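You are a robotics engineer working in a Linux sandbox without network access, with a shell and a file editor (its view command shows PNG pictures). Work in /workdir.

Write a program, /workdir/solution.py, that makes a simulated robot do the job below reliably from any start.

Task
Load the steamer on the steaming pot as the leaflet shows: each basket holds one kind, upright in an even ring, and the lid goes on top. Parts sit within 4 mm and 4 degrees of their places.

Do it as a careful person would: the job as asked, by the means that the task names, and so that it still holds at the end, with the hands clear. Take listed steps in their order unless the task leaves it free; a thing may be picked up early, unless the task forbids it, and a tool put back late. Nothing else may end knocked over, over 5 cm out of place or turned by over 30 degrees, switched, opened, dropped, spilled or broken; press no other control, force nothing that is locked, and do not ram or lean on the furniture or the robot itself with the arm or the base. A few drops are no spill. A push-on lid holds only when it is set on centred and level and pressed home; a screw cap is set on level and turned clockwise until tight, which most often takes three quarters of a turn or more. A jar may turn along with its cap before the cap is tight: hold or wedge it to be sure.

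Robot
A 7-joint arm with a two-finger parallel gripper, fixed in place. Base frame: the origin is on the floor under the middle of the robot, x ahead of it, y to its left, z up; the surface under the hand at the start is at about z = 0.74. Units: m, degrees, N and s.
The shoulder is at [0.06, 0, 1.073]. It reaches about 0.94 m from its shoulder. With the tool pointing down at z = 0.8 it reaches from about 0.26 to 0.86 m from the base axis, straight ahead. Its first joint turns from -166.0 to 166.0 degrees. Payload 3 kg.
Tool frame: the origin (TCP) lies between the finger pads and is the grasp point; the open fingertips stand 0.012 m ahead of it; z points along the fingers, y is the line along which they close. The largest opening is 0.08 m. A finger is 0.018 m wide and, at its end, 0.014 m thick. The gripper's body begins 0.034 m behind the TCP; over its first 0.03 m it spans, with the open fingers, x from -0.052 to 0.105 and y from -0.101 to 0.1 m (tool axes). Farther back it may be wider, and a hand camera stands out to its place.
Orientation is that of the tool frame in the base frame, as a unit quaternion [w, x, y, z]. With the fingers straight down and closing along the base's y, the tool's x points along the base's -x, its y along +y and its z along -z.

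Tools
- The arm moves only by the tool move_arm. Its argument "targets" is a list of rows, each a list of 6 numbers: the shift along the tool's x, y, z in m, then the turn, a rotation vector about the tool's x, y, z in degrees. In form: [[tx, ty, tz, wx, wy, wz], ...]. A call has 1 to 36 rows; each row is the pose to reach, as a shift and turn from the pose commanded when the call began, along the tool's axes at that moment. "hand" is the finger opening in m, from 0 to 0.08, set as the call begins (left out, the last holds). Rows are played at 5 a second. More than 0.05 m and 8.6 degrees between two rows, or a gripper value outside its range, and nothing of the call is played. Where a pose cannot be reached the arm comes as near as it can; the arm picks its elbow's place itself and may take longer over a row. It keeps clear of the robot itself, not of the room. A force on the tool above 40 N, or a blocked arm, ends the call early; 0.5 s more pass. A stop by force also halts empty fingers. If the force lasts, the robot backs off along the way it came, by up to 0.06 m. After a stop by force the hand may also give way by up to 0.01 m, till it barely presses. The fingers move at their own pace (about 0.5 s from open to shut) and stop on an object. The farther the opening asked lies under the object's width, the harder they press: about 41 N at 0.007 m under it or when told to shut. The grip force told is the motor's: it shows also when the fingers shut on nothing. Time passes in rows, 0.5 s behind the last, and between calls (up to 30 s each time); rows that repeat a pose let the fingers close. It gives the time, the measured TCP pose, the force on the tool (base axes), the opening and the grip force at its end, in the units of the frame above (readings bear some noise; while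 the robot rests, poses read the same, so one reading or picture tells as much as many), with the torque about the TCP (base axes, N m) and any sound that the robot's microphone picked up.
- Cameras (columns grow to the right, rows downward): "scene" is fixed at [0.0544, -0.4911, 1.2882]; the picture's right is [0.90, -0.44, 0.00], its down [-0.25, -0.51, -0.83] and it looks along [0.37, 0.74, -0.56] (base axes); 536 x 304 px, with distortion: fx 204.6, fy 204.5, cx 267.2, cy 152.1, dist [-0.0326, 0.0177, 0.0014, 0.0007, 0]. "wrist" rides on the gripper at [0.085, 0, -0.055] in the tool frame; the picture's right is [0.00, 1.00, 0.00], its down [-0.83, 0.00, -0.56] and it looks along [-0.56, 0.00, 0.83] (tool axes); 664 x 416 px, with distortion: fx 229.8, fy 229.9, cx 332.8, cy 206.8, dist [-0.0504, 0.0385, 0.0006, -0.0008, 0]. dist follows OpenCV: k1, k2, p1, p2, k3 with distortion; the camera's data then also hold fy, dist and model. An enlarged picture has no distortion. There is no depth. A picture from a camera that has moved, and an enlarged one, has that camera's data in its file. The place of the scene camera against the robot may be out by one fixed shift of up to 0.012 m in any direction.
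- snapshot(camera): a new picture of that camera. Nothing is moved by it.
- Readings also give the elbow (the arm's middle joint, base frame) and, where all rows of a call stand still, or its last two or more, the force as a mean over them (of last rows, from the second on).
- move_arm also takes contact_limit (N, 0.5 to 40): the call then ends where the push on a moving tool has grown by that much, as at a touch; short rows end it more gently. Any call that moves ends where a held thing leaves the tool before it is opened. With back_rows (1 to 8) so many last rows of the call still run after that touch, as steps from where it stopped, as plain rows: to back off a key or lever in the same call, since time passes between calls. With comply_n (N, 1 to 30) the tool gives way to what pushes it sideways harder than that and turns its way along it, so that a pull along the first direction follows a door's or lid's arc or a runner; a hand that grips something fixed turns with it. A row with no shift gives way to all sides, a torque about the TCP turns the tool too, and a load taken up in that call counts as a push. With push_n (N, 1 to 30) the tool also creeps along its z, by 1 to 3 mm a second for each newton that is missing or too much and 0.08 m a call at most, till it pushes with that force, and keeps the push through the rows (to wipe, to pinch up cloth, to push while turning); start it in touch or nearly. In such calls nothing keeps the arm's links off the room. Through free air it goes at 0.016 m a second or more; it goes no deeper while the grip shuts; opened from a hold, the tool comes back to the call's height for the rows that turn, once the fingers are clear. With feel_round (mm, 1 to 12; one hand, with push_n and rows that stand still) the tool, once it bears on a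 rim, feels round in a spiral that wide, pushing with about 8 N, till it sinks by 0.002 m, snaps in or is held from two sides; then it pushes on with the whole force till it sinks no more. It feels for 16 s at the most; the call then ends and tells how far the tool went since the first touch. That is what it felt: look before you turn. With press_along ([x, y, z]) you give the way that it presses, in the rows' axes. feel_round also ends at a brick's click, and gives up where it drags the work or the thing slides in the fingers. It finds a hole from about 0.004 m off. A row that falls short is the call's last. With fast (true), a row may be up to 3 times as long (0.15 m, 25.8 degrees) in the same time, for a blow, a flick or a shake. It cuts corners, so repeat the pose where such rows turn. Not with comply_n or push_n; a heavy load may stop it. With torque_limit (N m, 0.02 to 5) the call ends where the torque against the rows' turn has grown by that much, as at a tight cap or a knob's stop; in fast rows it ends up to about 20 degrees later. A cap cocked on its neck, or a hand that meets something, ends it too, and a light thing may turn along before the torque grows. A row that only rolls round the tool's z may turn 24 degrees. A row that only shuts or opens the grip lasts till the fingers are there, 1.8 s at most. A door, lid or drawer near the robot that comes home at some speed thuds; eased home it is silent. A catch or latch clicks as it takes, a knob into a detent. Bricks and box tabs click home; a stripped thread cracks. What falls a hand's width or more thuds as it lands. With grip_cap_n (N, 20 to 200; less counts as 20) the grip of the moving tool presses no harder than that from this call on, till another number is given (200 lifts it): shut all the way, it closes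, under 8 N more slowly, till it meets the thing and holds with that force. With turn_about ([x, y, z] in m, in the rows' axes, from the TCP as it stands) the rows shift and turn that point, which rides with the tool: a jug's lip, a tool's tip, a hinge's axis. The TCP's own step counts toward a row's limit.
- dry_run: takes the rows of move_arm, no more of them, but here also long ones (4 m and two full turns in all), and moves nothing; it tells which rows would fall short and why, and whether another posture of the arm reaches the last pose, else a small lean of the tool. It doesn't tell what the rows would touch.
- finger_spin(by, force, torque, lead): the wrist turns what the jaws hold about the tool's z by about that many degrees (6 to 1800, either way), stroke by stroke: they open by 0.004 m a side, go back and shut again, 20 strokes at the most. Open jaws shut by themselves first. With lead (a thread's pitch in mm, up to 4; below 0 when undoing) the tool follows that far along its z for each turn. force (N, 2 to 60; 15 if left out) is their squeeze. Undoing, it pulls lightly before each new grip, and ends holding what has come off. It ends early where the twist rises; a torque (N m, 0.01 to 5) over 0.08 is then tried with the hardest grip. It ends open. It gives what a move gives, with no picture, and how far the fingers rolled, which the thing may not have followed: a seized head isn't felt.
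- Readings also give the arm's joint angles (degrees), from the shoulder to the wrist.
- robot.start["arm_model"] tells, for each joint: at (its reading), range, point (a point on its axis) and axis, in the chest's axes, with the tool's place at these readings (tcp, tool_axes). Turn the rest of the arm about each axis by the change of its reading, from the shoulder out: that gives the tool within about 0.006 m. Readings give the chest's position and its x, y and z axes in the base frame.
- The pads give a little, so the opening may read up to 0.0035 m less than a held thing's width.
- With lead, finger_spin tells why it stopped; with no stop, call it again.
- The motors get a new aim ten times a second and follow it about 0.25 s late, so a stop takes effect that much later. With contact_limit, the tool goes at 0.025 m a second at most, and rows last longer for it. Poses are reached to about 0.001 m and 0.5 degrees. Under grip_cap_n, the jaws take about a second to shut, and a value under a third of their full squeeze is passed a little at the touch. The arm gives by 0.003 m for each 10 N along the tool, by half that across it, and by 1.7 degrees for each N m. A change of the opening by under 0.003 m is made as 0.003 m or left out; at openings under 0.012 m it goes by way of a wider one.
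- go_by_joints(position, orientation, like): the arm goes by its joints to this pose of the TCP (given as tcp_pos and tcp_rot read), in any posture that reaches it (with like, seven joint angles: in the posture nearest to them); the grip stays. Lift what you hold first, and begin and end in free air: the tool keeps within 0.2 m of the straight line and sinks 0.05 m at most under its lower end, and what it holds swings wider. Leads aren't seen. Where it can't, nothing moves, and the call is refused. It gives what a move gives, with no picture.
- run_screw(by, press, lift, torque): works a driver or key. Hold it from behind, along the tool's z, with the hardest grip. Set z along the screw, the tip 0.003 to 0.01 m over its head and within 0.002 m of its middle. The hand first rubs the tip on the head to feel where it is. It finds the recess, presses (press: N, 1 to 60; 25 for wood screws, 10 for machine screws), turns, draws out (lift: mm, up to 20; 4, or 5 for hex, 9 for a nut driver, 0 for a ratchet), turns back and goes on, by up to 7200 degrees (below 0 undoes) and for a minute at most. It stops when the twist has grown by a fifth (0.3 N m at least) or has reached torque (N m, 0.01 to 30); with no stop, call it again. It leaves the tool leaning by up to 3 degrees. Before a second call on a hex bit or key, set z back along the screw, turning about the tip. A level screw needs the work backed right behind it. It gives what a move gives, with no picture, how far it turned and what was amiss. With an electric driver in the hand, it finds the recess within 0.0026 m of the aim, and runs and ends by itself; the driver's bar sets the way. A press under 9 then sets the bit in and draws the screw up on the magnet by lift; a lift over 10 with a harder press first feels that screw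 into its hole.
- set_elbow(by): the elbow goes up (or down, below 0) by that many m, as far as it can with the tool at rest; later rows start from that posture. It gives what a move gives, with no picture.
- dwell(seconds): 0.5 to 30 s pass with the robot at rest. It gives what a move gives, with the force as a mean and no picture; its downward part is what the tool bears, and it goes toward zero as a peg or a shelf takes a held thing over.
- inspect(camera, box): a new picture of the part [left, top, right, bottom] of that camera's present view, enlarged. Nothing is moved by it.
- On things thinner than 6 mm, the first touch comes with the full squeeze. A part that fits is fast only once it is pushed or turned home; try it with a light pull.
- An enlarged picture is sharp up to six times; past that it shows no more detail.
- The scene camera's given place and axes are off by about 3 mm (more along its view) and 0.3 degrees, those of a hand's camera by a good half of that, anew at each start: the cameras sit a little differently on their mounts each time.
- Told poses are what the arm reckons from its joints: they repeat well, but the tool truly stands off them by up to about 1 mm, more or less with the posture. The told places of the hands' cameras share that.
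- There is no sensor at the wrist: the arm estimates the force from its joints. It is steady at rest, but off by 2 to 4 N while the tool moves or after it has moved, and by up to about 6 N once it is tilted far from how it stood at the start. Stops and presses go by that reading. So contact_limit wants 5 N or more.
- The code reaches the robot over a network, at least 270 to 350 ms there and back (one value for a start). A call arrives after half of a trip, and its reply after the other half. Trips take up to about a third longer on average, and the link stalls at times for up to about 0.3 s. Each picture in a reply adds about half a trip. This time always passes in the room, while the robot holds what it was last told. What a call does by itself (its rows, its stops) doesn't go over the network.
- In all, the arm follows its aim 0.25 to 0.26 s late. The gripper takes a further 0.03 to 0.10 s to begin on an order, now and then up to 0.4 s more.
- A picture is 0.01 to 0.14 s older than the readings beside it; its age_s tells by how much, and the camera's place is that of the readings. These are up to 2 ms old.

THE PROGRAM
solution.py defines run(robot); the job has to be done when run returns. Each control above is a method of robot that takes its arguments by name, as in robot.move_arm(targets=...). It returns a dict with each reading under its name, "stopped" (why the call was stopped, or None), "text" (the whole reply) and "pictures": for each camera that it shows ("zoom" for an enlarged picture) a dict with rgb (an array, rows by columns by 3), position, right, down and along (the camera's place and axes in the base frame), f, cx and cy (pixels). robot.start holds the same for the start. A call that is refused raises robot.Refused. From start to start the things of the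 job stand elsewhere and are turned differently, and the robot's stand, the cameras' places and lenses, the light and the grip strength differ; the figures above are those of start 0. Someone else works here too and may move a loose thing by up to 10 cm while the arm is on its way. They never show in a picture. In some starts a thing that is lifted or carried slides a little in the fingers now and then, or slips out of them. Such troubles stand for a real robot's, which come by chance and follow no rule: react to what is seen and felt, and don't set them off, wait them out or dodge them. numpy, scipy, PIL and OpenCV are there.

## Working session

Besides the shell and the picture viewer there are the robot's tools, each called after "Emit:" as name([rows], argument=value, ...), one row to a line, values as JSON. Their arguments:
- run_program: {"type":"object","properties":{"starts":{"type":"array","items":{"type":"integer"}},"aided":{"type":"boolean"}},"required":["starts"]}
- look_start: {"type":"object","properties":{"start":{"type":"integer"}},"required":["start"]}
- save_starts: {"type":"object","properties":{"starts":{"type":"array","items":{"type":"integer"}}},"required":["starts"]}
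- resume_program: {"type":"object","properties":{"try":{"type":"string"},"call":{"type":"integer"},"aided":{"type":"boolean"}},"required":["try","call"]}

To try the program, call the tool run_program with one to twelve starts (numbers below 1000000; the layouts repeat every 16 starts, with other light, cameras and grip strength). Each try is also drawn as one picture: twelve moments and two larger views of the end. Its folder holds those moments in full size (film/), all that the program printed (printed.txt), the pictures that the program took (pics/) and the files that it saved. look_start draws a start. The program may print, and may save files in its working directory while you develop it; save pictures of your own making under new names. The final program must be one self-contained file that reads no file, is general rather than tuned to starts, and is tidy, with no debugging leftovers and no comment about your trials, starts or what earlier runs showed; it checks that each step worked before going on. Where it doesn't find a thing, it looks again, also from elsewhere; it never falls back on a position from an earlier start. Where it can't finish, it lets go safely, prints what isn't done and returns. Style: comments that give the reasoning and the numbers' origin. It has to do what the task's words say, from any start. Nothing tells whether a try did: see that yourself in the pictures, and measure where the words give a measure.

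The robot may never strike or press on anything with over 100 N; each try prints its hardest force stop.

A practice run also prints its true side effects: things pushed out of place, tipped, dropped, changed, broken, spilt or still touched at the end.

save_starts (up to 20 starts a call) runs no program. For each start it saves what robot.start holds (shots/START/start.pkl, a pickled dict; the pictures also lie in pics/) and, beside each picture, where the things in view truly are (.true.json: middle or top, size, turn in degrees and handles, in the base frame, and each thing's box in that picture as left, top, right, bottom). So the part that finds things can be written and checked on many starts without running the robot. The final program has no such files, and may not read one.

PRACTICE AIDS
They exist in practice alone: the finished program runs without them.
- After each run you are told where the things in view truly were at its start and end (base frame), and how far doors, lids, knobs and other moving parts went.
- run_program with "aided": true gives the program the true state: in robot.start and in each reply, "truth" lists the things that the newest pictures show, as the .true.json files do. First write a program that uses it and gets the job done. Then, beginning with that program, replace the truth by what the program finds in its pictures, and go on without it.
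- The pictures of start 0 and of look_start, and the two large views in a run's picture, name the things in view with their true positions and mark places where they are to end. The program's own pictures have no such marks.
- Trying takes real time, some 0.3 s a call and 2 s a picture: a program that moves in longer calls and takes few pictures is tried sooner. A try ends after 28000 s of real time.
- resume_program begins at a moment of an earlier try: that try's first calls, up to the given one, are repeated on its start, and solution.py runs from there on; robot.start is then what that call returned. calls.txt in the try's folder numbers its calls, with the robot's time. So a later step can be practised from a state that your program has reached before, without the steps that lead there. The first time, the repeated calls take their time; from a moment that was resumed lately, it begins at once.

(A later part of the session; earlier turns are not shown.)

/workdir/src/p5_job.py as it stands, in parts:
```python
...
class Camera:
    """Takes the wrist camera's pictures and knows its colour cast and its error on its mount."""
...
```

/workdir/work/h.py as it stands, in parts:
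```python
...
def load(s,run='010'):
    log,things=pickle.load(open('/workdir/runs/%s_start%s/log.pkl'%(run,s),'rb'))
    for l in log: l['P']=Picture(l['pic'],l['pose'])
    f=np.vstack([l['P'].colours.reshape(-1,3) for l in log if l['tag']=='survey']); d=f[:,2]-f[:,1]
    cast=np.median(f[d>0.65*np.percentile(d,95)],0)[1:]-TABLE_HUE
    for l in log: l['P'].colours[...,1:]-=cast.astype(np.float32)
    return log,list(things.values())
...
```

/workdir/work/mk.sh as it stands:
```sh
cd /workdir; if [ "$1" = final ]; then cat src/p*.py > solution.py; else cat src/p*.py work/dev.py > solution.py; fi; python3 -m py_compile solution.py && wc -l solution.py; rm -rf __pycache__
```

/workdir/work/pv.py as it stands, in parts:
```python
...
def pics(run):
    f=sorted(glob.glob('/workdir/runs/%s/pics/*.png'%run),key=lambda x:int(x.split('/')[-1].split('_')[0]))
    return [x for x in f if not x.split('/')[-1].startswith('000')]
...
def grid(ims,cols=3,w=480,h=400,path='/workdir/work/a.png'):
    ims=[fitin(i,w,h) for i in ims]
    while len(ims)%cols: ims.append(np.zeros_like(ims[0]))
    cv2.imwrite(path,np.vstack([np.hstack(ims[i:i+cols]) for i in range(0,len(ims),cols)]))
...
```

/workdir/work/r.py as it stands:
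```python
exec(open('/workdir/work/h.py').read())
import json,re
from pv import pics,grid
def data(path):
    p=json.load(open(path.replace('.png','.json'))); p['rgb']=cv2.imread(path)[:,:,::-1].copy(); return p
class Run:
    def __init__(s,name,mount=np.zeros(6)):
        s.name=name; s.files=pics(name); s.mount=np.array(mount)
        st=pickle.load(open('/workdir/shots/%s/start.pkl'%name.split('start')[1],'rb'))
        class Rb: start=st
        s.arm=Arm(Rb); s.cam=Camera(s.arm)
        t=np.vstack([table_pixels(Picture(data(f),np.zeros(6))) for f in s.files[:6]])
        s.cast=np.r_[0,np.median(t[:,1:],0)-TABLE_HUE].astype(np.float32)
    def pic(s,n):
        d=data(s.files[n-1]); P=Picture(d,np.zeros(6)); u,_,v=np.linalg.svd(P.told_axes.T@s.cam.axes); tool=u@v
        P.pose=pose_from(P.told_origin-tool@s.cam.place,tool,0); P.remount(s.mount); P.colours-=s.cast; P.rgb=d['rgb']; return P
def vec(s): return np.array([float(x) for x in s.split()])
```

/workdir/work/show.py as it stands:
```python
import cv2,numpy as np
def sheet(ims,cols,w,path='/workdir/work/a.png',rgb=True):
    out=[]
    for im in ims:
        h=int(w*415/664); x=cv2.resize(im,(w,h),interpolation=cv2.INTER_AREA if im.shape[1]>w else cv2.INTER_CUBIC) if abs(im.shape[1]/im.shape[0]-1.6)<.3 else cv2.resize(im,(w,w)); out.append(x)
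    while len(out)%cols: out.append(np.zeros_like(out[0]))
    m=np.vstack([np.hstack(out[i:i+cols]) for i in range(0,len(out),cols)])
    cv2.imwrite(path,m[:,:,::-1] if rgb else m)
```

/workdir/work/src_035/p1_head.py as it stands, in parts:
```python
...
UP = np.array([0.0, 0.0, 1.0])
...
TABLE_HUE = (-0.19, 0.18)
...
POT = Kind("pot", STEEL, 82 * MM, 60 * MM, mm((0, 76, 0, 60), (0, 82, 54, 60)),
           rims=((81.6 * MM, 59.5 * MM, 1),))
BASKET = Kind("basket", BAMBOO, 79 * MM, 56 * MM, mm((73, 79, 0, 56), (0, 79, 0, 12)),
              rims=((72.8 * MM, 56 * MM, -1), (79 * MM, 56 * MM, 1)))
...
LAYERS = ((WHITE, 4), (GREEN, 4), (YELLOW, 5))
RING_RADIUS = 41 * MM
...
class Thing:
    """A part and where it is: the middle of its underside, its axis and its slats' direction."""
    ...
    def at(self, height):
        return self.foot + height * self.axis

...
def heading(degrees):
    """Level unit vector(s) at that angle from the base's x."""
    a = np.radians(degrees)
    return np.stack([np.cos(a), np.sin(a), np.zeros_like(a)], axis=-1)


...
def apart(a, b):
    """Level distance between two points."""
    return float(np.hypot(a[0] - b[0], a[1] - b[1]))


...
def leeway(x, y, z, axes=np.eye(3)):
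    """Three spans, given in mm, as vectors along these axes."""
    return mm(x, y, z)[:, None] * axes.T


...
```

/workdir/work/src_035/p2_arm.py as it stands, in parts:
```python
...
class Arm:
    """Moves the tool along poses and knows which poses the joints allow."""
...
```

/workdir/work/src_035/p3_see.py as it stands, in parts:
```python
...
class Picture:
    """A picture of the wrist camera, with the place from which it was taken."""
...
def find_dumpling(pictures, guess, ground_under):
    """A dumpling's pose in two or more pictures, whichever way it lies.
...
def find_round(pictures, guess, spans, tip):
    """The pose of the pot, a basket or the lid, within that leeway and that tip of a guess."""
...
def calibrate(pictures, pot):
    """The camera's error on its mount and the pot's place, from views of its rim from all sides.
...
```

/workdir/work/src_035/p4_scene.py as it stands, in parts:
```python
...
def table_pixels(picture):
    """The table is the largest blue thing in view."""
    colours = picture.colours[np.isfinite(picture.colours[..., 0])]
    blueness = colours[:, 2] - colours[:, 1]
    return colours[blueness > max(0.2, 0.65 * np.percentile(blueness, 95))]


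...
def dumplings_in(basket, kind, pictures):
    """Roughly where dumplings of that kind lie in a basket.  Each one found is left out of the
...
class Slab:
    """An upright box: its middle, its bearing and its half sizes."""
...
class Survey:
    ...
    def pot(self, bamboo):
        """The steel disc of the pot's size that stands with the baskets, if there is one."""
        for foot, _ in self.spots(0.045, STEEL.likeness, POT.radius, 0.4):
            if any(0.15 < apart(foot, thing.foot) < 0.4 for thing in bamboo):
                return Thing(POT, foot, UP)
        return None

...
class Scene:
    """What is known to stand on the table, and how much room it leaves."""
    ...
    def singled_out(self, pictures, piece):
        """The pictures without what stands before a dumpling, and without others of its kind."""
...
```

```bash
cd /workdir && sh work/mk.sh final && awk 'length>100{print FILENAME": "FNR}' solution.py; python3 -m pyflakes solution.py 2>&1 | head; python3 - <<'EOF'
import re,ast,collections
s=open('/workdir/solution.py').read()
t=ast.parse(s)
names=set()
for n in ast.walk(t):
    if isinstance(n,(ast.FunctionDef,ast.ClassDef)): names.add(n.name)
    if isinstance(n,ast.Name) and isinstance(n.ctx,ast.Store): names.add(n.id)
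    if isinstance(n,ast.Attribute) and isinstance(n.ctx,ast.Store): names.add(n.attr)
    if isinstance(n,ast.arg): names.add(n.arg)
    if isinstance(n,ast.alias): names.add(n.asname or n.name)
c=collections.Counter(re.findall(r'\w+',s))
print([n for n in names if c[n]<2])
EOF
grep -n -i 'start [0-9]\|trial run\|earlier run\|debug\|open(' solution.py; cat work/t17.py; tail -5 solution.py
```

```text
2149 solution.py
python3.13: No module named pyflakes
[]
exec(open('/workdir/work/r.py').read())
import sys
from multiprocessing import Pool
def mount(name):
    l=[x for x in open('/workdir/runs/%s/dev.txt'%name) if 'SURVEY' in x][0]; return vec(re.search(r'mount \[([^\]]*)\]',l)[1])*MM
def cases(name):
    n=0; out=[]
    for l in open('/workdir/runs/%s/dev.txt'%name):
        if 'STACKED' in l: n+=1
        m=re.search(r'p(\d+) measure basket \[([^\]]*)\] tilt \S+ turn (\S+)',l)
        if m: last=(int(m[1]),vec(m[2])*MM,float(m[3]))
        if ' RING ' in l: out.append((name,n,*last))
    return out
names=sys.argv[1].split(','); R={k:Run(k,mount(k)) for k in names}
def one(c):
    name,n,p,foot,turn=c; kind,count=LAYERS[n-1]
    pics=[R[name].pic(p-1),R[name].pic(p)]
    sc=Scene(); b=Thing(BASKET,foot,UP,turn); sc.stack=[b]; sc.slate=Slab(np.zeros(3),0,np.ones(3)*.01)
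    P=b.at(BASKET_FLOOR)+RING_RADIUS*heading(b.turn+(np.arange(count)+.5)*360/count)
    t0=time.time(); sc.loaded=dumplings_in(b,kind,pics); fits=[]
    for g in sc.loaded:
        f,a=find_dumpling(sc.singled_out(pics,g),g,sc.ground_under); d=apart(f.foot,g.foot)*1e3
        if a>.4: g.foot,g.axis=f.foot,f.axis
        fits.append((f,a,d))
    return '%s p%d %s %.1fs '%(name[-2:],p,kind.name[0],time.time()-t0)+' '.join('%s t%.0f a%.2f d%.0f'%(np.round((t.foot-min(P,key=lambda p:apart(p,t.foot)))*1e3,1),t.tilt,a,d) for t,a,d in fits)
if __name__=='__main__':
    C=[c for k in names for c in cases(k) if str(c[1]) in sys.argv[2]]
    with Pool(2) as pool:
        for r in pool.map(one,C): print(r)
        with contextlib.suppress(Setback, robot.Refused):
            job.free_hand()
        print("Not done: " + ", ".join(name for name, _ in steps) + ".")
    else:
        print("The steamer is loaded.")
```

Emit:
run_program(starts=[67,68,69,70,71,72,73,74,75,76,77,78], aided=false)

```text
start 67: the program ran to its end; ended at 1550 s after 919 calls; force stops 0; side effects: none; picture: runs/036_start67/film.png
truly, at the start (base frame, m): steaming pot middle [0.432, 0.476, 0.77], turned -45.0 degrees; bamboo basket middle [0.33, 0.65, 0.768], turned -43.0 degrees; white bun middle [0.596, 0.404, 0.766], turned -51.0 degrees; white bun middle [0.618, 0.198, 0.766], turned 75.0 degrees; white bun middle [0.707, 0.164, 0.761], turned -65.0 degrees; white bun middle [0.701, 0.08, 0.756], turned -48.0 degrees; bamboo basket middle [0.225, 0.848, 0.768], turned 102.0 degrees; round green dumpling middle [0.843, 0.226, 0.754], turned -165.0 degrees; round green dumpling middle [0.503, 0.346, 0.764], turned -89.0 degrees; round green dumpling middle [0.433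, 0.274, 0.764], turned -79.0 degrees; round green dumpling middle [0.765, 0.459, 0.754], turned -162.0 degrees; bamboo basket middle [0.187, 0.518, 0.768], turned 36.0 degrees; open yellow dumpling middle [0.687, 0.324, 0.765], turned -103.0 degrees; open yellow dumpling middle [0.704, 0.261, 0.765], turned 2.0 degrees; open yellow dumpling middle [0.632, 0.029, 0.755], turned 153.0 degrees; open yellow dumpling middle [0.471, 0.123, 0.755], turned -61.0 degrees
truly, at the end (base frame, m): steaming pot middle [0.432, 0.476, 0.77], turned -45.0 degrees; bamboo basket middle [0.432, 0.476, 0.82], turned -45.0 degrees; bamboo basket middle [0.433, 0.476, 0.916], turned 135.0 degrees; bamboo basket middle [0.432, 0.476, 0.868], turned -45.0 degrees; bamboo lid middle [0.433, 0.475, 0.965], turned 144.0 degrees; leaflet middle [0.611, 0.72, 0.873], turned -47.0 degrees
The steamer is loaded.

start 68: the program ran to its end; ended at 1355 s after 816 calls; force stops 0; side effects: none; picture: runs/036_start68/film.png
truly, at the start (base frame, m): steaming pot middle [0.321, 0.399, 0.77], turned -46.0 degrees; bamboo basket middle [0.243, 0.593, 0.768], turned -48.0 degrees; white bun middle [0.48, 0.275, 0.766], turned -102.0 degrees; white bun middle [0.41, 0.057, 0.756], turned -23.0 degrees; white bun middle [0.261, 0.219, 0.756], turned -43.0 degrees; white bun middle [0.37, 0.112, 0.756], turned -57.0 degrees; bamboo basket middle [0.181, 0.852, 0.768], turned 25.0 degrees; round green dumpling middle [0.62, 0.252, 0.764], turned 94.0 degrees; round green dumpling middle [0.556, 0.318, 0.764], turned 80.0 degrees; round green dumpling middle [0.358, 0.192, 0.764], turned -138.0 degrees; round green dumpling middle [0.182, 0.324, 0.754], turned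 -52.0 degrees; bamboo basket middle [0.075, 0.482, 0.768], turned 34.0 degrees; open yellow dumpling middle [0.673, 0.434, 0.755], turned 30.0 degrees; open yellow dumpling middle [0.452, 0.108, 0.765], turned -50.0 degrees; open yellow dumpling middle [0.543, 0.184, 0.765], turned 170.0 degrees; open yellow dumpling middle [0.313, 0.141, 0.755], turned 67.0 degrees
truly, at the end (base frame, m): steaming pot middle [0.321, 0.399, 0.77], turned -46.0 degrees; bamboo basket middle [0.32, 0.4, 0.82], turned -48.0 degrees; bamboo basket middle [0.322, 0.399, 0.916], turned -46.0 degrees; bamboo basket middle [0.321, 0.399, 0.868], turned -46.0 degrees; bamboo lid middle [0.322, 0.4, 0.965], turned 21.0 degrees; leaflet middle [0.495, 0.64, 0.873], turned -42.0 degrees
The steamer is loaded.

start 69: the program ran to its end; ended at 2522 s after 1460 calls; force stops 0; side effects: none; picture: runs/036_start69/film.png
truly, at the start (base frame, m): steaming pot middle [0.351, 0.384, 0.77], turned -48.0 degrees; bamboo basket middle [0.246, 0.588, 0.768], turned -46.0 degrees; white bun middle [0.693, 0.331, 0.756], turned 91.0 degrees; white bun middle [0.656, 0.176, 0.766], turned 163.0 degrees; white bun middle [0.606, 0.226, 0.766], turned 119.0 degrees; white bun middle [0.268, 0.219, 0.756], turned -158.0 degrees; bamboo basket middle [0.132, 0.809, 0.768], turned 26.0 degrees; round green dumpling middle [0.364, 0.206, 0.764], turned -64.0 degrees; round green dumpling middle [0.193, 0.32, 0.754], turned 27.0 degrees; round green dumpling middle [0.472, 0.097, 0.764], turned 18.0 degrees; round green dumpling middle [0.481, 0.264, 0.764], turned -140.0 degrees; bamboo basket middle [0.127, 0.445, 0.768], turned 41.0 degrees; open yellow dumpling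 middle [0.592, 0.319, 0.765], turned -173.0 degrees; open yellow dumpling middle [0.758, 0.171, 0.755], turned 115.0 degrees; open yellow dumpling middle [0.473, 0.376, 0.755], turned -130.0 degrees; open yellow dumpling middle [0.411, 0.038, 0.755], turned -158.0 degrees
truly, at the end (base frame, m): steaming pot middle [0.351, 0.384, 0.77], turned -48.0 degrees; bamboo basket middle [0.352, 0.383, 0.868], turned -51.0 degrees; bamboo basket middle [0.351, 0.385, 0.916], turned -48.0 degrees; bamboo basket middle [0.351, 0.383, 0.82], turned -49.0 degrees; bamboo lid middle [0.351, 0.384, 0.965], turned -59.0 degrees; leaflet middle [0.535, 0.628, 0.873], turned -44.0 degrees
At basket 1: the pot's rim does not show clearly; looking again.
At basket 1: the white bun is not where it was; looking again.
At basket 1: the basket slipped out of the fingers; looking again.
At basket 1: the pot's rim does not show clearly; looking again.
At the ring of 5 yellow dumplings: the yellow dumpling slipped out of the fingers; looking again.
At the ring of 5 yellow dumplings: the yellow dumpling is not where it was; looking again.
The steamer is loaded.

start 70: the program ran to its end; ended at 1748 s after 981 calls; force stops 0; side effects: none; picture: runs/036_start70/film.png
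truly, at the start (base frame, m): steaming pot middle [0.461, 0.425, 0.77], turned -46.0 degrees; bamboo basket middle [0.364, 0.612, 0.768], turned -45.0 degrees; white bun middle [0.757, 0.427, 0.756], turned 63.0 degrees; white bun middle [0.622, 0.193, 0.766], turned 75.0 degrees; white bun middle [0.433, 0.173, 0.756], turned 60.0 degrees; white bun middle [0.332, 0.325, 0.756], turned -114.0 degrees; bamboo basket middle [0.23, 0.746, 0.768], turned -5.0 degrees; round green dumpling middle [0.672, 0.105, 0.764], turned 130.0 degrees; round green dumpling middle [0.551, 0.226, 0.764], turned -179.0 degrees; round green dumpling middle [0.488, 0.13, 0.754], turned 76.0 degrees; round green dumpling middle [0.851, 0.329, 0.754], turned 141.0 degrees; bamboo basket middle [0.249, 0.468, 0.768], turned 45.0 degrees; open yellow dumpling middle [0.537, 0.371, 0.755], turned -135.0 degrees; open yellow dumpling middle [0.498, 0.26, 0.765], turned 54.0 degrees; open yellow dumpling middle [0.356, 0.218, 0.755], turned 150.0 degrees; open yellow dumpling middle [0.454, 0.235, 0.765], turned 60.0 degrees
truly, at the end (base frame, m): steaming pot middle [0.461, 0.425, 0.77], turned -46.0 degrees; bamboo basket middle [0.46, 0.425, 0.82], turned -46.0 degrees; bamboo basket middle [0.461, 0.425, 0.916], turned -46.0 degrees; bamboo basket middle [0.461, 0.425, 0.868], turned -45.0 degrees; bamboo lid middle [0.461, 0.424, 0.965], turned -45.0 degrees; leaflet middle [0.629, 0.693, 0.873], turned -44.0 degrees
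At the ring of 4 white buns: the white bun is not where it was; looking again.
The steamer is loaded.

start 71: the program ran to its end; ended at 1620 s after 946 calls; force stops 0; side effects: none; picture: runs/036_start71/film.png
truly, at the start (base frame, m): steaming pot middle [0.515, 0.393, 0.77], turned -54.0 degrees; bamboo basket middle [0.417, 0.58, 0.768], turned -48.0 degrees; white bun middle [0.814, 0.34, 0.756], turned 154.0 degrees; white bun middle [0.684, 0.064, 0.766], turned -133.0 degrees; white bun middle [0.382, 0.245, 0.756], turned -47.0 degrees; white bun middle [0.839, 0.158, 0.762], turned 5.0 degrees; bamboo basket middle [0.324, 0.782, 0.768], turned 118.0 degrees; round green dumpling middle [0.605, 0.197, 0.764], turned -136.0 degrees; round green dumpling middle [0.658, 0.342, 0.764], turned -161.0 degrees; round green dumpling middle [0.708, -0.023, 0.754], turned -14.0 degrees; round green dumpling middle [0.32, 0.286, 0.754], turned 16.0 degrees; bamboo basket middle [0.261, 0.442, 0.768], turned 33.0 degrees; open yellow dumpling middle [0.44, 0.218, 0.755], turned -135.0 degrees; open yellow dumpling middle [0.532, 0.216, 0.765], turned 67.0 degrees; open yellow dumpling middle [0.605, 0.27, 0.765], turned 71.0 degrees; open yellow dumpling middle [0.717, 0.212, 0.765], turned -21.0 degrees
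truly, at the end (base frame, m): steaming pot middle [0.515, 0.393, 0.77], turned -54.0 degrees; bamboo basket middle [0.513, 0.394, 0.82], turned -53.0 degrees; bamboo basket middle [0.515, 0.392, 0.916], turned 126.0 degrees; bamboo basket middle [0.514, 0.393, 0.868], turned -54.0 degrees; bamboo lid middle [0.516, 0.393, 0.965], turned -50.0 degrees; leaflet middle [0.695, 0.605, 0.873], turned -44.0 degrees
At basket 1: the yellow dumpling is not where it was; looking again.
The steamer is loaded.

start 72: the program ran to its end; ended at 1576 s after 883 calls; force stops 0; side effects: none; picture: runs/036_start72/film.png
truly, at the start (base frame, m): steaming pot middle [0.463, -0.427, 0.77], turned -133.0 degrees; bamboo basket middle [0.68, -0.333, 0.768], turned -134.0 degrees; white bun middle [0.317, -0.478, 0.766], turned 1.0 degrees; white bun middle [0.201, -0.684, 0.766], turned -4.0 degrees; white bun middle [0.187, -0.39, 0.756], turned -98.0 degrees; white bun middle [0.311, -0.638, 0.766], turned 86.0 degrees; bamboo basket middle [0.855, -0.199, 0.768], turned -4.0 degrees; round green dumpling middle [0.411, -0.785, 0.754], turned -66.0 degrees; round green dumpling middle [0.079, -0.518, 0.754], turned 27.0 degrees; round green dumpling middle [0.269, -0.788, 0.764], turned 172.0 degrees; round green dumpling middle [0.302, -0.321, 0.754], turned 16.0 degrees; bamboo basket middle [0.537, -0.214, 0.768], turned -53.0 degrees; open yellow dumpling middle [0.136, -0.727, 0.755], turned -146.0 degrees; open yellow dumpling middle [0.028, -0.631, 0.755], turned -28.0 degrees; open yellow dumpling middle [0.227, -0.441, 0.765], turned -110.0 degrees; open yellow dumpling middle [0.382, -0.241, 0.755], turned -141.0 degrees
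truly, at the end (base frame, m): steaming pot middle [0.463, -0.427, 0.77], turned -133.0 degrees; bamboo basket middle [0.463, -0.426, 0.868], turned -133.0 degrees; bamboo basket middle [0.463, -0.427, 0.916], turned 47.0 degrees; bamboo basket middle [0.463, -0.427, 0.82], turned -133.0 degrees; bamboo lid middle [0.462, -0.428, 0.965], turned -137.0 degrees; leaflet middle [0.655, -0.649, 0.873], turned -138.0 degrees
At basket 2: the basket is not where it was; looking again.
At the ring of 4 green dumplings: the green dumpling does not show in the hand; looking again.
At the ring of 4 green dumplings: the green dumpling slipped out of the fingers; looking again.
The steamer is loaded.

start 73: the program ran to its end; ended at 1548 s after 897 calls; force stops 0; side effects: none; picture: runs/036_start73/film.png
truly, at the start (base frame, m): steaming pot middle [0.389, 0.431, 0.77], turned -45.0 degrees; bamboo basket middle [0.293, 0.612, 0.768], turned -45.0 degrees; white bun middle [0.765, 0.332, 0.756], turned 53.0 degrees; white bun middle [0.604, 0.323, 0.766], turned -76.0 degrees; white bun middle [0.492, 0.083, 0.761], turned 31.0 degrees; white bun middle [0.329, 0.206, 0.756], turned 124.0 degrees; bamboo basket middle [0.159, 0.766, 0.768], turned -4.0 degrees; round green dumpling middle [0.42, 0.299, 0.759], turned 28.0 degrees; round green dumpling middle [0.521, 0.442, 0.753], turned 11.0 degrees; round green dumpling middle [0.801, 0.212, 0.754], turned -140.0 degrees; round green dumpling middle [0.208, 0.339, 0.754], turned -48.0 degrees; bamboo basket middle [0.159, 0.477, 0.768], turned 35.0 degrees; open yellow dumpling middle [0.573, 0.074, 0.765], turned 143.0 degrees; open yellow dumpling middle [0.568, 0.268, 0.765],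 turned 87.0 degrees; open yellow dumpling middle [0.398, 0.236, 0.765], turned -171.0 degrees; open yellow dumpling middle [0.472, 0.152, 0.765], turned 162.0 degrees
truly, at the end (base frame, m): steaming pot middle [0.389, 0.431, 0.77], turned -45.0 degrees; bamboo basket middle [0.389, 0.432, 0.82], turned -45.0 degrees; bamboo basket middle [0.388, 0.432, 0.916], turned -45.0 degrees; bamboo basket middle [0.389, 0.431, 0.868], turned -45.0 degrees; bamboo lid middle [0.389, 0.431, 0.965], turned -39.0 degrees; leaflet middle [0.632, 0.588, 0.873], turned -40.0 degrees; square board middle [0.562, 0.23, 0.745], turned -45.0 degrees
At the ring of 5 yellow dumplings: the yellow dumpling slipped out of the fingers; looking again.
The steamer is loaded.

start 74: the program ran to its end; ended at 1668 s after 948 calls; force stops 0; side effects: none; picture: runs/036_start74/film.png
truly, at the start (base frame, m): steaming pot middle [0.456, 0.479, 0.77], turned -45.0 degrees; bamboo basket middle [0.329, 0.647, 0.768], turned -45.0 degrees; white bun middle [0.607, 0.304, 0.766], turned 24.0 degrees; white bun middle [0.505, 0.181, 0.766], turned 64.0 degrees; white bun middle [0.386, 0.176, 0.756], turned -12.0 degrees; white bun middle [0.459, 0.118, 0.756], turned -160.0 degrees; bamboo basket middle [0.241, 0.843, 0.768], turned 117.0 degrees; round green dumpling middle [0.785, 0.474, 0.754], turned -43.0 degrees; round green dumpling middle [0.408, 0.241, 0.76], turned 171.0 degrees; round green dumpling middle [0.548, 0.069, 0.754], turned 29.0 degrees; round green dumpling middle [0.301, 0.318, 0.754], turned 66.0 degrees; bamboo basket middle [0.198, 0.51, 0.768], turned 33.0 degrees; open yellow dumpling middle [0.794, 0.22, 0.755], turned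 -133.0 degrees; open yellow dumpling middle [0.671, 0.204, 0.765], turned 152.0 degrees; open yellow dumpling middle [0.332, 0.377, 0.755], turned 130.0 degrees; open yellow dumpling middle [0.741, 0.132, 0.755], turned 82.0 degrees
truly, at the end (base frame, m): steaming pot middle [0.456, 0.479, 0.77], turned -45.0 degrees; bamboo basket middle [0.457, 0.479, 0.82], turned -44.0 degrees; bamboo basket middle [0.458, 0.479, 0.916], turned 135.0 degrees; bamboo basket middle [0.457, 0.479, 0.868], turned -44.0 degrees; bamboo lid middle [0.458, 0.479, 0.965], turned -48.0 degrees; leaflet middle [0.592, 0.689, 0.873], turned -47.0 degrees
At basket 3: the basket slipped out of the fingers; looking again.
At basket 3: the basket slipped out of the fingers; looking again.
At the ring of 5 yellow dumplings: the yellow dumpling slipped out of the fingers; looking again.
The steamer is loaded.

start 75: the program ran to its end; ended at 1454 s after 836 calls; force stops 0; side effects: none; picture: runs/036_start75/film.png
truly, at the start (base frame, m): steaming pot middle [0.465, 0.346, 0.77], turned -42.0 degrees; bamboo basket middle [0.369, 0.533, 0.768], turned -47.0 degrees; white bun middle [0.787, 0.053, 0.756], turned -165.0 degrees; white bun middle [0.687, 0.116, 0.766], turned -88.0 degrees; white bun middle [0.568, 0.13, 0.766], turned -9.0 degrees; white bun middle [0.655, 0.038, 0.766], turned -8.0 degrees; bamboo basket middle [0.29, 0.743, 0.768], turned 69.0 degrees; round green dumpling middle [0.823, 0.315, 0.754], turned -84.0 degrees; round green dumpling middle [0.343, 0.235, 0.754], turned 103.0 degrees; round green dumpling middle [0.81, 0.126, 0.759], turned 179.0 degrees; round green dumpling middle [0.679, 0.253, 0.764], turned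 145.0 degrees; bamboo basket middle [0.231, 0.414, 0.768], turned 42.0 degrees; open yellow dumpling middle [0.75, 0.299, 0.755], turned -56.0 degrees; open yellow dumpling middle [0.708, -0.051, 0.755], turned 179.0 degrees; open yellow dumpling middle [0.396, 0.182, 0.755], turned 5.0 degrees; open yellow dumpling middle [0.536, -0.006, 0.755], turned 131.0 degrees
truly, at the end (base frame, m): steaming pot middle [0.465, 0.346, 0.77], turned -42.0 degrees; bamboo basket middle [0.465, 0.346, 0.82], turned -43.0 degrees; bamboo basket middle [0.465, 0.347, 0.916], turned 139.0 degrees; bamboo basket middle [0.465, 0.347, 0.868], turned -42.0 degrees; bamboo lid middle [0.466, 0.345, 0.965], turned -31.0 degrees; leaflet middle [0.657, 0.573, 0.873], turned -39.0 degrees
The steamer is loaded.

start 76: the program ran to its end; ended at 1653 s after 990 calls; force stops 0; side effects: none; picture: runs/036_start76/film.png
truly, at the start (base frame, m): steaming pot middle [0.439, 0.475, 0.77], turned -41.0 degrees; bamboo basket middle [0.337, 0.641, 0.768], turned -40.0 degrees; white bun middle [0.468, 0.136, 0.756], turned 29.0 degrees; white bun middle [0.549, 0.395, 0.766], turned 16.0 degrees; white bun middle [0.623, 0.08, 0.761], turned -118.0 degrees; white bun middle [0.76, 0.452, 0.756], turned -7.0 degrees; bamboo basket middle [0.235, 0.838, 0.768], turned 47.0 degrees; round green dumpling middle [0.631, 0.199, 0.764], turned -91.0 degrees; round green dumpling middle [0.53, 0.106, 0.759], turned 133.0 degrees; round green dumpling middle [0.478, 0.308, 0.764], turned 151.0 degrees; round green dumpling middle [0.36, 0.24, 0.754], turned 142.0 degrees; bamboo basket middle [0.194, 0.513, 0.768], turned 35.0 degrees; open yellow dumpling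 middle [0.759, 0.279, 0.765], turned -67.0 degrees; open yellow dumpling middle [0.439, 0.264, 0.765], turned 36.0 degrees; open yellow dumpling middle [0.713, 0.11, 0.755], turned 41.0 degrees; open yellow dumpling middle [0.663, 0.375, 0.765], turned -137.0 degrees
truly, at the end (base frame, m): steaming pot middle [0.439, 0.475, 0.77], turned -41.0 degrees; bamboo basket middle [0.439, 0.474, 0.82], turned -41.0 degrees; bamboo basket middle [0.44, 0.473, 0.916], turned -41.0 degrees; bamboo basket middle [0.439, 0.474, 0.868], turned -40.0 degrees; bamboo lid middle [0.44, 0.474, 0.965], turned 101.0 degrees; leaflet middle [0.61, 0.703, 0.873], turned -35.0 degrees
At basket 2: the basket slipped out of the fingers; looking again.
The steamer is loaded.

start 77: the program ran to its end; ended at 1485 s after 884 calls; force stops 0; side effects: none; picture: runs/036_start77/film.png
truly, at the start (base frame, m): steaming pot middle [0.357, 0.464, 0.77], turned -45.0 degrees; bamboo basket middle [0.267, 0.639, 0.768], turned -44.0 degrees; white bun middle [0.686, 0.281, 0.766], turned -86.0 degrees; white bun middle [0.537, 0.24, 0.766], turned 130.0 degrees; white bun middle [0.707, 0.433, 0.756], turned 7.0 degrees; white bun middle [0.261, 0.303, 0.756], turned 10.0 degrees; bamboo basket middle [0.149, 0.845, 0.768], turned -19.0 degrees; round green dumpling middle [0.445, 0.351, 0.764], turned 174.0 degrees; round green dumpling middle [0.482, 0.196, 0.764], turned -74.0 degrees; round green dumpling middle [0.712, 0.173, 0.754], turned 50.0 degrees; round green dumpling middle [0.58, 0.365, 0.764], turned 73.0 degrees; bamboo basket middle [0.122, 0.508, 0.768], turned 36.0 degrees; open yellow dumpling middle [0.379, 0.257, 0.765], turned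 99.0 degrees; open yellow dumpling middle [0.285, 0.228, 0.755], turned -164.0 degrees; open yellow dumpling middle [0.218, 0.385, 0.755], turned 77.0 degrees; open yellow dumpling middle [0.534, 0.32, 0.765], turned 93.0 degrees
truly, at the end (base frame, m): steaming pot middle [0.357, 0.465, 0.77], turned -45.0 degrees; bamboo basket middle [0.357, 0.464, 0.82], turned -46.0 degrees; bamboo basket middle [0.357, 0.465, 0.916], turned -46.0 degrees; bamboo basket middle [0.357, 0.464, 0.868], turned -45.0 degrees; bamboo lid middle [0.356, 0.465, 0.965], turned -47.0 degrees; leaflet middle [0.56, 0.666, 0.873], turned -52.0 degrees
At basket 3: the basket slipped out of the fingers; looking again.
At the lid: the lid slipped out of the fingers; looking again.
The steamer is loaded.

start 78: the program ran to its end; ended at 1493 s after 854 calls; force stops 0; side effects: none; picture: runs/036_start78/film.png
truly, at the start (base frame, m): steaming pot middle [0.457, 0.416, 0.77], turned 136.0 degrees; bamboo basket middle [0.329, 0.576, 0.768], turned -45.0 degrees; white bun middle [0.621, 0.329, 0.766], turned 127.0 degrees; white bun middle [0.704, 0.209, 0.766], turned 8.0 degrees; white bun middle [0.721, 0.347, 0.756], turned 63.0 degrees; white bun middle [0.331, 0.187, 0.756], turned 99.0 degrees; bamboo basket middle [0.264, 0.784, 0.768], turned 133.0 degrees; round green dumpling middle [0.525, 0.003, 0.754], turned 74.0 degrees; round green dumpling middle [0.262, 0.278, 0.754], turned -58.0 degrees; round green dumpling middle [0.474, 0.053, 0.754], turned 131.0 degrees; round green dumpling middle [0.62, 0.039, 0.764], turned -141.0 degrees; bamboo basket middle [0.195, 0.435, 0.768], turned 38.0 degrees; open yellow dumpling middle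 [0.793, 0.188, 0.765], turned -33.0 degrees; open yellow dumpling middle [0.458, 0.147, 0.765], turned -139.0 degrees; open yellow dumpling middle [0.705, 0.009, 0.756], turned 50.0 degrees; open yellow dumpling middle [0.668, 0.273, 0.765], turned 115.0 degrees
truly, at the end (base frame, m): steaming pot middle [0.457, 0.416, 0.77], turned 136.0 degrees; bamboo basket middle [0.457, 0.417, 0.82], turned -44.0 degrees; bamboo basket middle [0.457, 0.417, 0.916], turned 136.0 degrees; bamboo basket middle [0.456, 0.416, 0.868], turned -44.0 degrees; bamboo lid middle [0.456, 0.417, 0.965], turned -36.0 degrees; leaflet middle [0.577, 0.639, 0.873], turned -41.0 degrees
The steamer is loaded.
```

```bash
cd /workdir && cat src/p*.py | cmp - solution.py && echo "final build in place"; ls runs/036_start69 runs/036_start69/film; ls runs/036_start69/pics | head -8; ls runs/036_start69/pics | wc -l; cat work/r.py; cat work/pv.py; cat runs/036_start69/pics/$(ls runs/036_start69/pics | grep json | tail -1)
```

```text
final build in place
runs/036_start69:
calls.txt
film
film.png
pics
printed.txt
solution.py

runs/036_start69/film:
00_0s.png
01_46s.png
02_144s.png
03_233s.png
04_360s.png
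05_551s.png
06_852s.png
07_1051s.png
08_1301s.png
09_1602s.png
10_2183s.png
11_2522s.png
000_scene.json
000_scene.png
000_wrist.json
000_wrist.png
005_wrist.json
005_wrist.png
007_wrist.json
007_wrist.png
752
exec(open('/workdir/work/h.py').read())
import json,re
from pv import pics,grid
def data(path):
    p=json.load(open(path.replace('.png','.json'))); p['rgb']=cv2.imread(path)[:,:,::-1].copy(); return p
class Run:
    def __init__(s,name,mount=np.zeros(6)):
        s.name=name; s.files=pics(name); s.mount=np.array(mount)
        st=pickle.load(open('/workdir/shots/%s/start.pkl'%name.split('start')[1],'rb'))
        class Rb: start=st
        s.arm=Arm(Rb); s.cam=Camera(s.arm)
        t=np.vstack([table_pixels(Picture(data(f),np.zeros(6))) for f in s.files[:6]])
        s.cast=np.r_[0,np.median(t[:,1:],0)-TABLE_HUE].astype(np.float32)
    def pic(s,n):
        d=data(s.files[n-1]); P=Picture(d,np.zeros(6)); u,_,v=np.linalg.svd(P.told_axes.T@s.cam.axes); tool=u@v
        P.pose=pose_from(P.told_origin-tool@s.cam.place,tool,0); P.remount(s.mount); P.colours-=s.cast; P.rgb=d['rgb']; return P
def vec(s): return np.array([float(x) for x in s.split()])
import sys,cv2,glob,numpy as np
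def pics(run):
    f=sorted(glob.glob('/workdir/runs/%s/pics/*.png'%run),key=lambda x:int(x.split('/')[-1].split('_')[0]))
    return [x for x in f if not x.split('/')[-1].startswith('000')]
def fitin(im,w,h):
    s=min(w/im.shape[1],h/im.shape[0]); x=cv2.resize(im,None,fx=s,fy=s,interpolation=cv2.INTER_AREA); o=np.zeros((h,w,3),np.uint8); x=x[:h,:w]; o[:x.shape[0],:x.shape[1]]=x; return o
def grid(ims,cols=3,w=480,h=400,path='/workdir/work/a.png'):
    ims=[fitin(i,w,h) for i in ims]
    while len(ims)%cols: ims.append(np.zeros_like(ims[0]))
    cv2.imwrite(path,np.vstack([np.hstack(ims[i:i+cols]) for i in range(0,len(ims),cols)]))
if __name__=='__main__':
    ims=[]
    for a in sys.argv[1:]:
        run,ns=a.split(':'); P=pics(run)
        ims+=[cv2.imread(P[int(n)-1]) for n in ns.split(',')]
    print([i.shape for i in ims]); grid(ims)
{"position": [0.3361, 0.1247, 0.8204], "right": [-0.9456, 0.3253, 0.0], "down": [0.2688, 0.7812, 0.5636], "along": [0.1832, 0.5329, -0.8261], "f": 444.0, "cx": 333.0, "cy": 7.3, "age_s": 0.021}
```

```bash
cd /workdir && cat work/h.py; cat > work/ver.py <<'EOF'
"""Measure the finished rings of unaided tries from their saved pictures, against the true pot."""
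exec(open('/workdir/work/r.py').read())
import sys
from multiprocessing import Pool
np.set_printoptions(precision=1,suppress=True,linewidth=200)
TRUE=eval(open('/workdir/work/true_%s.txt'%sys.argv[1]).read())
class Run2(Run):
    def __init__(s,name):
        s.name=name; s.files=pics(name); s.mount=np.zeros(6)
        class Rb: start=pickle.load(open('/workdir/shots/0/start.pkl','rb'))
        s.arm=Arm(Rb); s.cam=Camera(s.arm)
        t=np.vstack([table_pixels(Picture(data(f),np.zeros(6))) for f in s.files[:6]])
        s.cast=np.r_[0,np.median(t[:,1:],0)-TABLE_HUE].astype(np.float32)
def one(start):
    x,y,turn,bs=TRUE[start]; R=Run2('%s_start%d'%(sys.argv[1],start)); pot=Thing(POT,np.array([x,y,.74]),UP,turn)
    meta=[json.load(open(f.replace('.png','.json'))) for f in R.files]
    zoom=[i+1 for i,m in enumerate(meta) if 'dist' not in m]
    def aimed(n,target):
        m=meta[n-1]; d=target-m['position']; r=np.linalg.norm(d); z=d@m['along']
        if z<=0: return False
        h,w=cv2.imread(R.files[n-1]).shape[:2] if .17<r<.36 else (0,0)
        px=np.array([m['cx']+m['f']*(d@m['right'])/z,m['cy']+m['f']*(d@m['down'])/z])
        return h and np.abs(px/[w,h]-.5).max()<.22 and .17<w/m['f']*z<.42
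    for k in range(len(zoom)-5):
        if zoom[k+5]-zoom[k]==5 and zoom[k]-1 not in zoom and all(aimed(n,pot.at(.06)) for n in zoom[k:k+6]):
            m,f,a=calibrate([R.pic(n) for n in zoom[k:k+6]],pot)
            if a>.6: R.mount=m; break
    out=['%d mount %s'%(start,R.mount*1e3)]; ims=[]
    for L,(kind,count) in enumerate(LAYERS):
        bx,by,bt=bs[L]; b0=Thing(BASKET,np.array([bx,by,.792+.048*L]),UP,bt); done=False
        C=[n for n in zoom if n+1 in zoom and aimed(n,b0.at(.056)) and aimed(n+1,b0.at(.056))]
        for n in C[::-1]:
            P=[R.pic(n),R.pic(n+1)]
            if len(dumplings_in(b0,kind,P))<count: continue
            b,a=find_round(P,b0,leeway(4,4,3),1)
            if a<.5 or abs(b.foot[2]-b0.foot[2])>.004: continue
            b=Thing(BASKET,b.at(.056)-.056*UP,UP,bt)
            sc=Scene(); sc.stack=[b]; sc.slate=Slab(np.zeros(3),0,np.ones(3)*.01); sc.loaded=dumplings_in(b,kind,P); ag=[]
            for g in sc.loaded:
                f,a=find_dumpling(sc.singled_out(P,g),g,sc.ground_under); ag.append(a)
                if a>.4: g.foot,g.axis=f.foot,f.axis
            def errs(c,t,shift=0):
                t=min((t,t+180),key=lambda t:sum(min(apart(q,g.foot+shift) for q in c+RING_RADIUS*heading(t+(np.arange(count)+.5)*360/count)) for g in sc.loaded))
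                Q=c+RING_RADIUS*heading(t+(np.arange(count)+.5)*360/count)
                return np.array([min(apart(q,g.foot+shift) for q in Q) for g in sc.loaded])*1e3
            out.append('   %s pic %d  vs basket %s  vs pot %s  tilt %s agree %.2f'%(kind.name[0],n,errs(b.foot,bt),errs(pot.foot,turn,b0.foot-b.foot),np.array([g.tilt for g in sc.loaded]),min(ag)))
            ims.append(P[0].rgb[:,:,::-1]); done=True; break
        if not done: out.append('   %s NOT FOUND'%kind.name); ims.append(np.zeros((9,9,3),np.uint8))
    return '\n'.join(out),ims
if __name__=='__main__':
    with Pool(2) as pool: res=pool.map(one,list(TRUE))
    for r,_ in res: print(r)
    ims=[]
    for s,(_,I) in zip(TRUE,res):
        for i in I:
            i=np.ascontiguousarray(i); cv2.putText(i,str(s),(5,40),0,1.4,(0,0,255),3); ims.append(i)
    grid(ims,6,260,230,'/workdir/work/rings_%s.png'%sys.argv[1])
EOF
cat > work/true_036.txt <<'EOF'
{67:(.432,.476,-45,[(.432,.476,-45),(.432,.476,-45),(.433,.476,135)]),
68:(.321,.399,-46,[(.320,.400,-48),(.321,.399,-46),(.322,.399,-46)]),
69:(.351,.384,-48,[(.351,.383,-49),(.352,.383,-51),(.351,.385,-48)]),
70:(.461,.425,-46,[(.460,.425,-46),(.461,.425,-45),(.461,.425,-46)]),
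71:(.515,.393,-54,[(.513,.394,-53),(.514,.393,-54),(.515,.392,126)]),
72:(.463,-.427,-133,[(.463,-.427,-133),(.463,-.426,-133),(.463,-.427,47)]),
73:(.389,.431,-45,[(.389,.432,-45),(.389,.431,-45),(.388,.432,-45)]),
74:(.456,.479,-45,[(.457,.479,-44),(.457,.479,-44),(.458,.479,135)]),
75:(.465,.346,-42,[(.465,.346,-43),(.465,.347,-42),(.465,.347,139)]),
76:(.439,.475,-41,[(.439,.474,-41),(.439,.474,-40),(.440,.473,-41)]),
77:(.357,.465,-45,[(.357,.464,-46),(.357,.464,-45),(.357,.465,-46)]),
78:(.457,.416,136,[(.457,.417,-44),(.456,.416,-44),(.457,.417,136)])}
EOF
cd work && time python3 ver.py 036
```

```text
import sys,pickle,time,glob,os; sys.path.insert(0,'/workdir/work')
from show import sheet
for _f in sorted(glob.glob('/workdir/src/p*.py')): exec(compile(open(_f).read(),_f,'exec'))
np.set_printoptions(precision=2,suppress=True,linewidth=200)
KIND={k:v for k,v in [('steaming pot',POT),('bamboo basket',BASKET),('white bun',WHITE),('round green dumpling',GREEN),('open yellow dumpling',YELLOW)]}
def load(s,run='010'):
    log,things=pickle.load(open('/workdir/runs/%s_start%s/log.pkl'%(run,s),'rb'))
    for l in log: l['P']=Picture(l['pic'],l['pose'])
    f=np.vstack([l['P'].colours.reshape(-1,3) for l in log if l['tag']=='survey']); d=f[:,2]-f[:,1]
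    cast=np.median(f[d>0.65*np.percentile(d,95)],0)[1:]-TABLE_HUE
    for l in log: l['P'].colours[...,1:]-=cast.astype(np.float32)
    return log,list(things.values())
def truth_thing(t):
    k=KIND.get(t['name'],LID); return Thing(k,np.array(t['centre'])-k.height/2*UP,UP.copy(),t['yaw'])
def draw(rgb,P,t,col=(255,0,0)):
    im=np.ascontiguousarray(rgb).copy()
    for r,h,_ in t.kind.rims:
        for p in P.project(t.circle(r,h,90)[0]): cv2.circle(im,tuple(int(round(v)) for v in p),1,col,-1)
    for piece in t.kind.outline:
        pts=P.project(np.vstack([t.circle(r,h,36)[0] for r,h in piece])); cv2.polylines(im,[cv2.convexHull((pts*16).astype(np.int32))],True,col,1,cv2.LINE_AA,4)
    if t.kind.outline: cv2.line(im,*[tuple(int(v) for v in P.project(t.at(h))) for h in (0,t.kind.height)],(0,0,255),1)
    return im
STARTS=[0,1,3,5,6,9,10,14]
67 mount [ 1.6  0.   0.7 -2.6  2.2 -1.9]
   w pic 77  vs basket [1.5 1.1 0.7 0.8]  vs pot [1.5 1.1 0.7 0.8]  tilt [0.  0.1 0.  0. ] agree 0.83
   g pic 149  vs basket [0.7 0.5 1.1 1. ]  vs pot [0.7 0.5 1.1 1. ]  tilt [0.1 0.1 0.1 0. ] agree 0.81
   y pic 201  vs basket [0.9 1.1 0.3 0.6 0.9]  vs pot [0.9 1.7 1.3 1.6 1.8]  tilt [0.3 0.2 0.2 0.1 0.2] agree 0.72
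68 mount [ 0.8 -0.9 -0.1  2.1  0.7  1.6]
   w pic 80  vs basket [0.2 1.  1.  1. ]  vs pot [2.7 3.  1.4 2.1]  tilt [0.2 0.1 0.1 0. ] agree 0.74
   g pic 127  vs basket [0.9 1.1 0.3 0.5]  vs pot [0.9 1.1 0.3 0.5]  tilt [0.1 0.1 0.1 0.1] agree 0.86
   y pic 179  vs basket [1.1 0.7 0.2 1.2 0.8]  vs pot [1.9 1.3 1.1 0.2 1.5]  tilt [0.1 0.1 0.1 0.2 0.3] agree 0.76
69 mount [-3.   0.3 -0.6 -3.1 -1.6 -2.6]
   w pic 196  vs basket [2.4 2.8 0.9 1.1]  vs pot [2.7 2.5 1.1 2.1]  tilt [0.  0.1 0.  0. ] agree 0.82
   g pic 246  vs basket [4.6 3.8 1.7 1.4]  vs pot [3.8 3.6 1.8 2.5]  tilt [0.1 0.1 0.1 0.1] agree 0.94
   y pic 351  vs basket [1.6 0.2 0.9 2.9 2.4]  vs pot [0.7 0.9 1.7 2.6 1.7]  tilt [0.2 0.1 0.1 0.2 0.2] agree 0.60
70 mount [ 0.  -0.8  0.   0.5  0.8  0. ]
   w pic 98  vs basket [0.8 1.1 0.7 0.6]  vs pot [1.8 1.8 1.3 1.2]  tilt [0.2 0.1 0.  0.1] agree 0.78
   g pic 155  vs basket [1.2 0.8 4.1 0.7]  vs pot [0.7 0.3 4.1 1. ]  tilt [ 0.1  0.1 14.3  0.1] agree 0.71
   y pic 222  vs basket [0.9 1.  1.4 0.8 1.1]  vs pot [0.9 1.  1.4 0.8 1.1]  tilt [0.2 0.2 0.2 0.1 0.1] agree 0.67
71 mount [-2.2  0.3  0.7 -2.1 -0.4 -1.4]
   w pic 109  vs basket [1.3 1.2 0.8 1.5]  vs pot [2.8 2.7 2.8 3.2]  tilt [0.1 0.1 0.  0.1] agree 0.74
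   g pic 157  vs basket [1.2 0.3 1.9 0.1]  vs pot [1.2 1.3 1.6 0.9]  tilt [0.1 0.1 0.1 0.1] agree 0.85
   y pic 209  vs basket [1.7 0.4 0.5 0.8 0.2]  vs pot [0.9 0.6 1.4 0.4 1. ]  tilt [0.2 0.  0.1 0.2 0.2] agree 0.69
72 mount [ 0.  -0.4  1.6 -1.5  1.9 -1.3]
   w pic 68  vs basket [0.7 0.7 1.2 0.3]  vs pot [0.7 0.7 1.2 0.3]  tilt [0.  0.1 0.  0. ] agree 0.97
   g pic 168  vs basket [0.9 0.9 1.2 1.6]  vs pot [0.6 0.9 0.4 1. ]  tilt [0.1 0.1 0.1 0. ] agree 0.97
   y pic 218  vs basket [0.5 1.1 1.2 1.  0.9]  vs pot [0.5 1.1 1.2 1.  0.9]  tilt [0.1 0.1 0.2 0.2 0.1] agree 0.74
73 mount [ 0.2  1.3 -0.7 -0.1  0.6  0.5]
   w pic 77  vs basket [0.8 0.1 1.1 0.4]  vs pot [0.8 1.  2.1 0.6]  tilt [0.1 0.1 0.  0. ] agree 0.76
   g pic 123  vs basket [1.4 0.9 0.6 0.9]  vs pot [1.4 0.9 0.6 0.9]  tilt [0.1 0.1 0.1 0.1] agree 0.82
   y pic 194  vs basket [0.4 0.2 0.3 0.2 0.4]  vs pot [1.2 1.4 1.2 1.2 1.5]  tilt [0.2 0.1 0.2 0.2 0.2] agree 0.62
74 mount [ 0.3 -1.4 -0.2  0.3  1.2 -0.7]
   w pic 66  vs basket [1.8 1.2 0.9 0.2]  vs pot [2.9 2.3 2.1 0.4]  tilt [0.1 0.1 0.  0. ] agree 0.71
   g pic 118  vs basket [0.6 0.8 0.8 0.4]  vs pot [0.8 2.5 1.4 0.5]  tilt [0.1 0.1 0.1 0.1] agree 0.88
   y pic 231  vs basket [0.3 0.8 0.5 0.5 0.9]  vs pot [1.9 2.7 2.3 2.5 2.9]  tilt [0.2 0.2 0.2 0.1 0.2] agree 0.74
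75 mount [-0.6 -1.1  1.7  0.7  1.1  0.5]
   w pic 77  vs basket [1.2 0.9 0.9 0.5]  vs pot [1.6 1.6 1.5 1. ]  tilt [0.1 0.  0.  0.1] agree 0.81
   g pic 134  vs basket [0.5 0.8 1.  1. ]  vs pot [1.3 1.3 1.6 2. ]  tilt [0.1 0.1 0.1 0. ] agree 0.92
   y pic 186  vs basket [1.  1.1 1.4 1.1 0.7]  vs pot [1.5 1.4 1.7 1.6 1.3]  tilt [0.1 0.2 0.2 0.1 0.1] agree 0.67
76 mount [-1.   0.6 -0.2 -0.2 -0.6 -0. ]
   w pic 85  vs basket [1.4 0.9 0.9 0.1]  vs pot [0.8 1.8 0.8 0.9]  tilt [0.1 0.2 0.1 0. ] agree 0.72
   g pic 157  vs basket [1.  0.7 0.9 0.5]  vs pot [2.7 0.9 1.2 0.9]  tilt [0.1 0.1 0.1 0.1] agree 0.76
   y pic 223  vs basket [0.2 1.2 0.8 1.1 1.5]  vs pot [2.1 2.3 2.3 1.1 1.7]  tilt [0.2 0.3 0.2 0.2 0.2] agree 0.69
77 mount [-4.7  0.4  3.8 -0.9  0.8 -0.5]
   w pic 89  vs basket [0.4 1.2 0.6 0.4]  vs pot [0.3 1.5 1.7 1.2]  tilt [0.1 0.1 0.  0. ] agree 0.75
   g pic 132  vs basket [1.6 0.8 0.8 0.3]  vs pot [2.3 1.6 0.2 0.7]  tilt [0.  0.1 0.1 0.1] agree 0.96
   y pic 201  vs basket [0.3 1.1 0.4 1.1 1. ]  vs pot [0.7 1.3 0.9 0.8 0.9]  tilt [0.2 0.1 0.1 0.3 0.1] agree 0.62
78 mount [-0.9  0.6  3.4 -1.   2.8 -0.4]
   w pic 78  vs basket [1.9 1.4 0.5 1.2]  vs pot [2.8 2.4 0.7 1.3]  tilt [0.2 0.1 0.1 0. ] agree 0.85
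   g pic 126  vs basket [2.7 0.4 0.6 1.7]  vs pot [3.7 0.9 0.7 2.5]  tilt [13.9  0.1  0.2  0.1] agree 0.83
   y pic 186  vs basket [1.6 0.5 1.1 1.1 1. ]  vs pot [2.4 1.5 1.9 1.9 1.7]  tilt [0.3 0.1 0.2 0.3 0.4] agree 0.58
real	1m18.802s
user	2m26.572s
sys	0m2.067s
```

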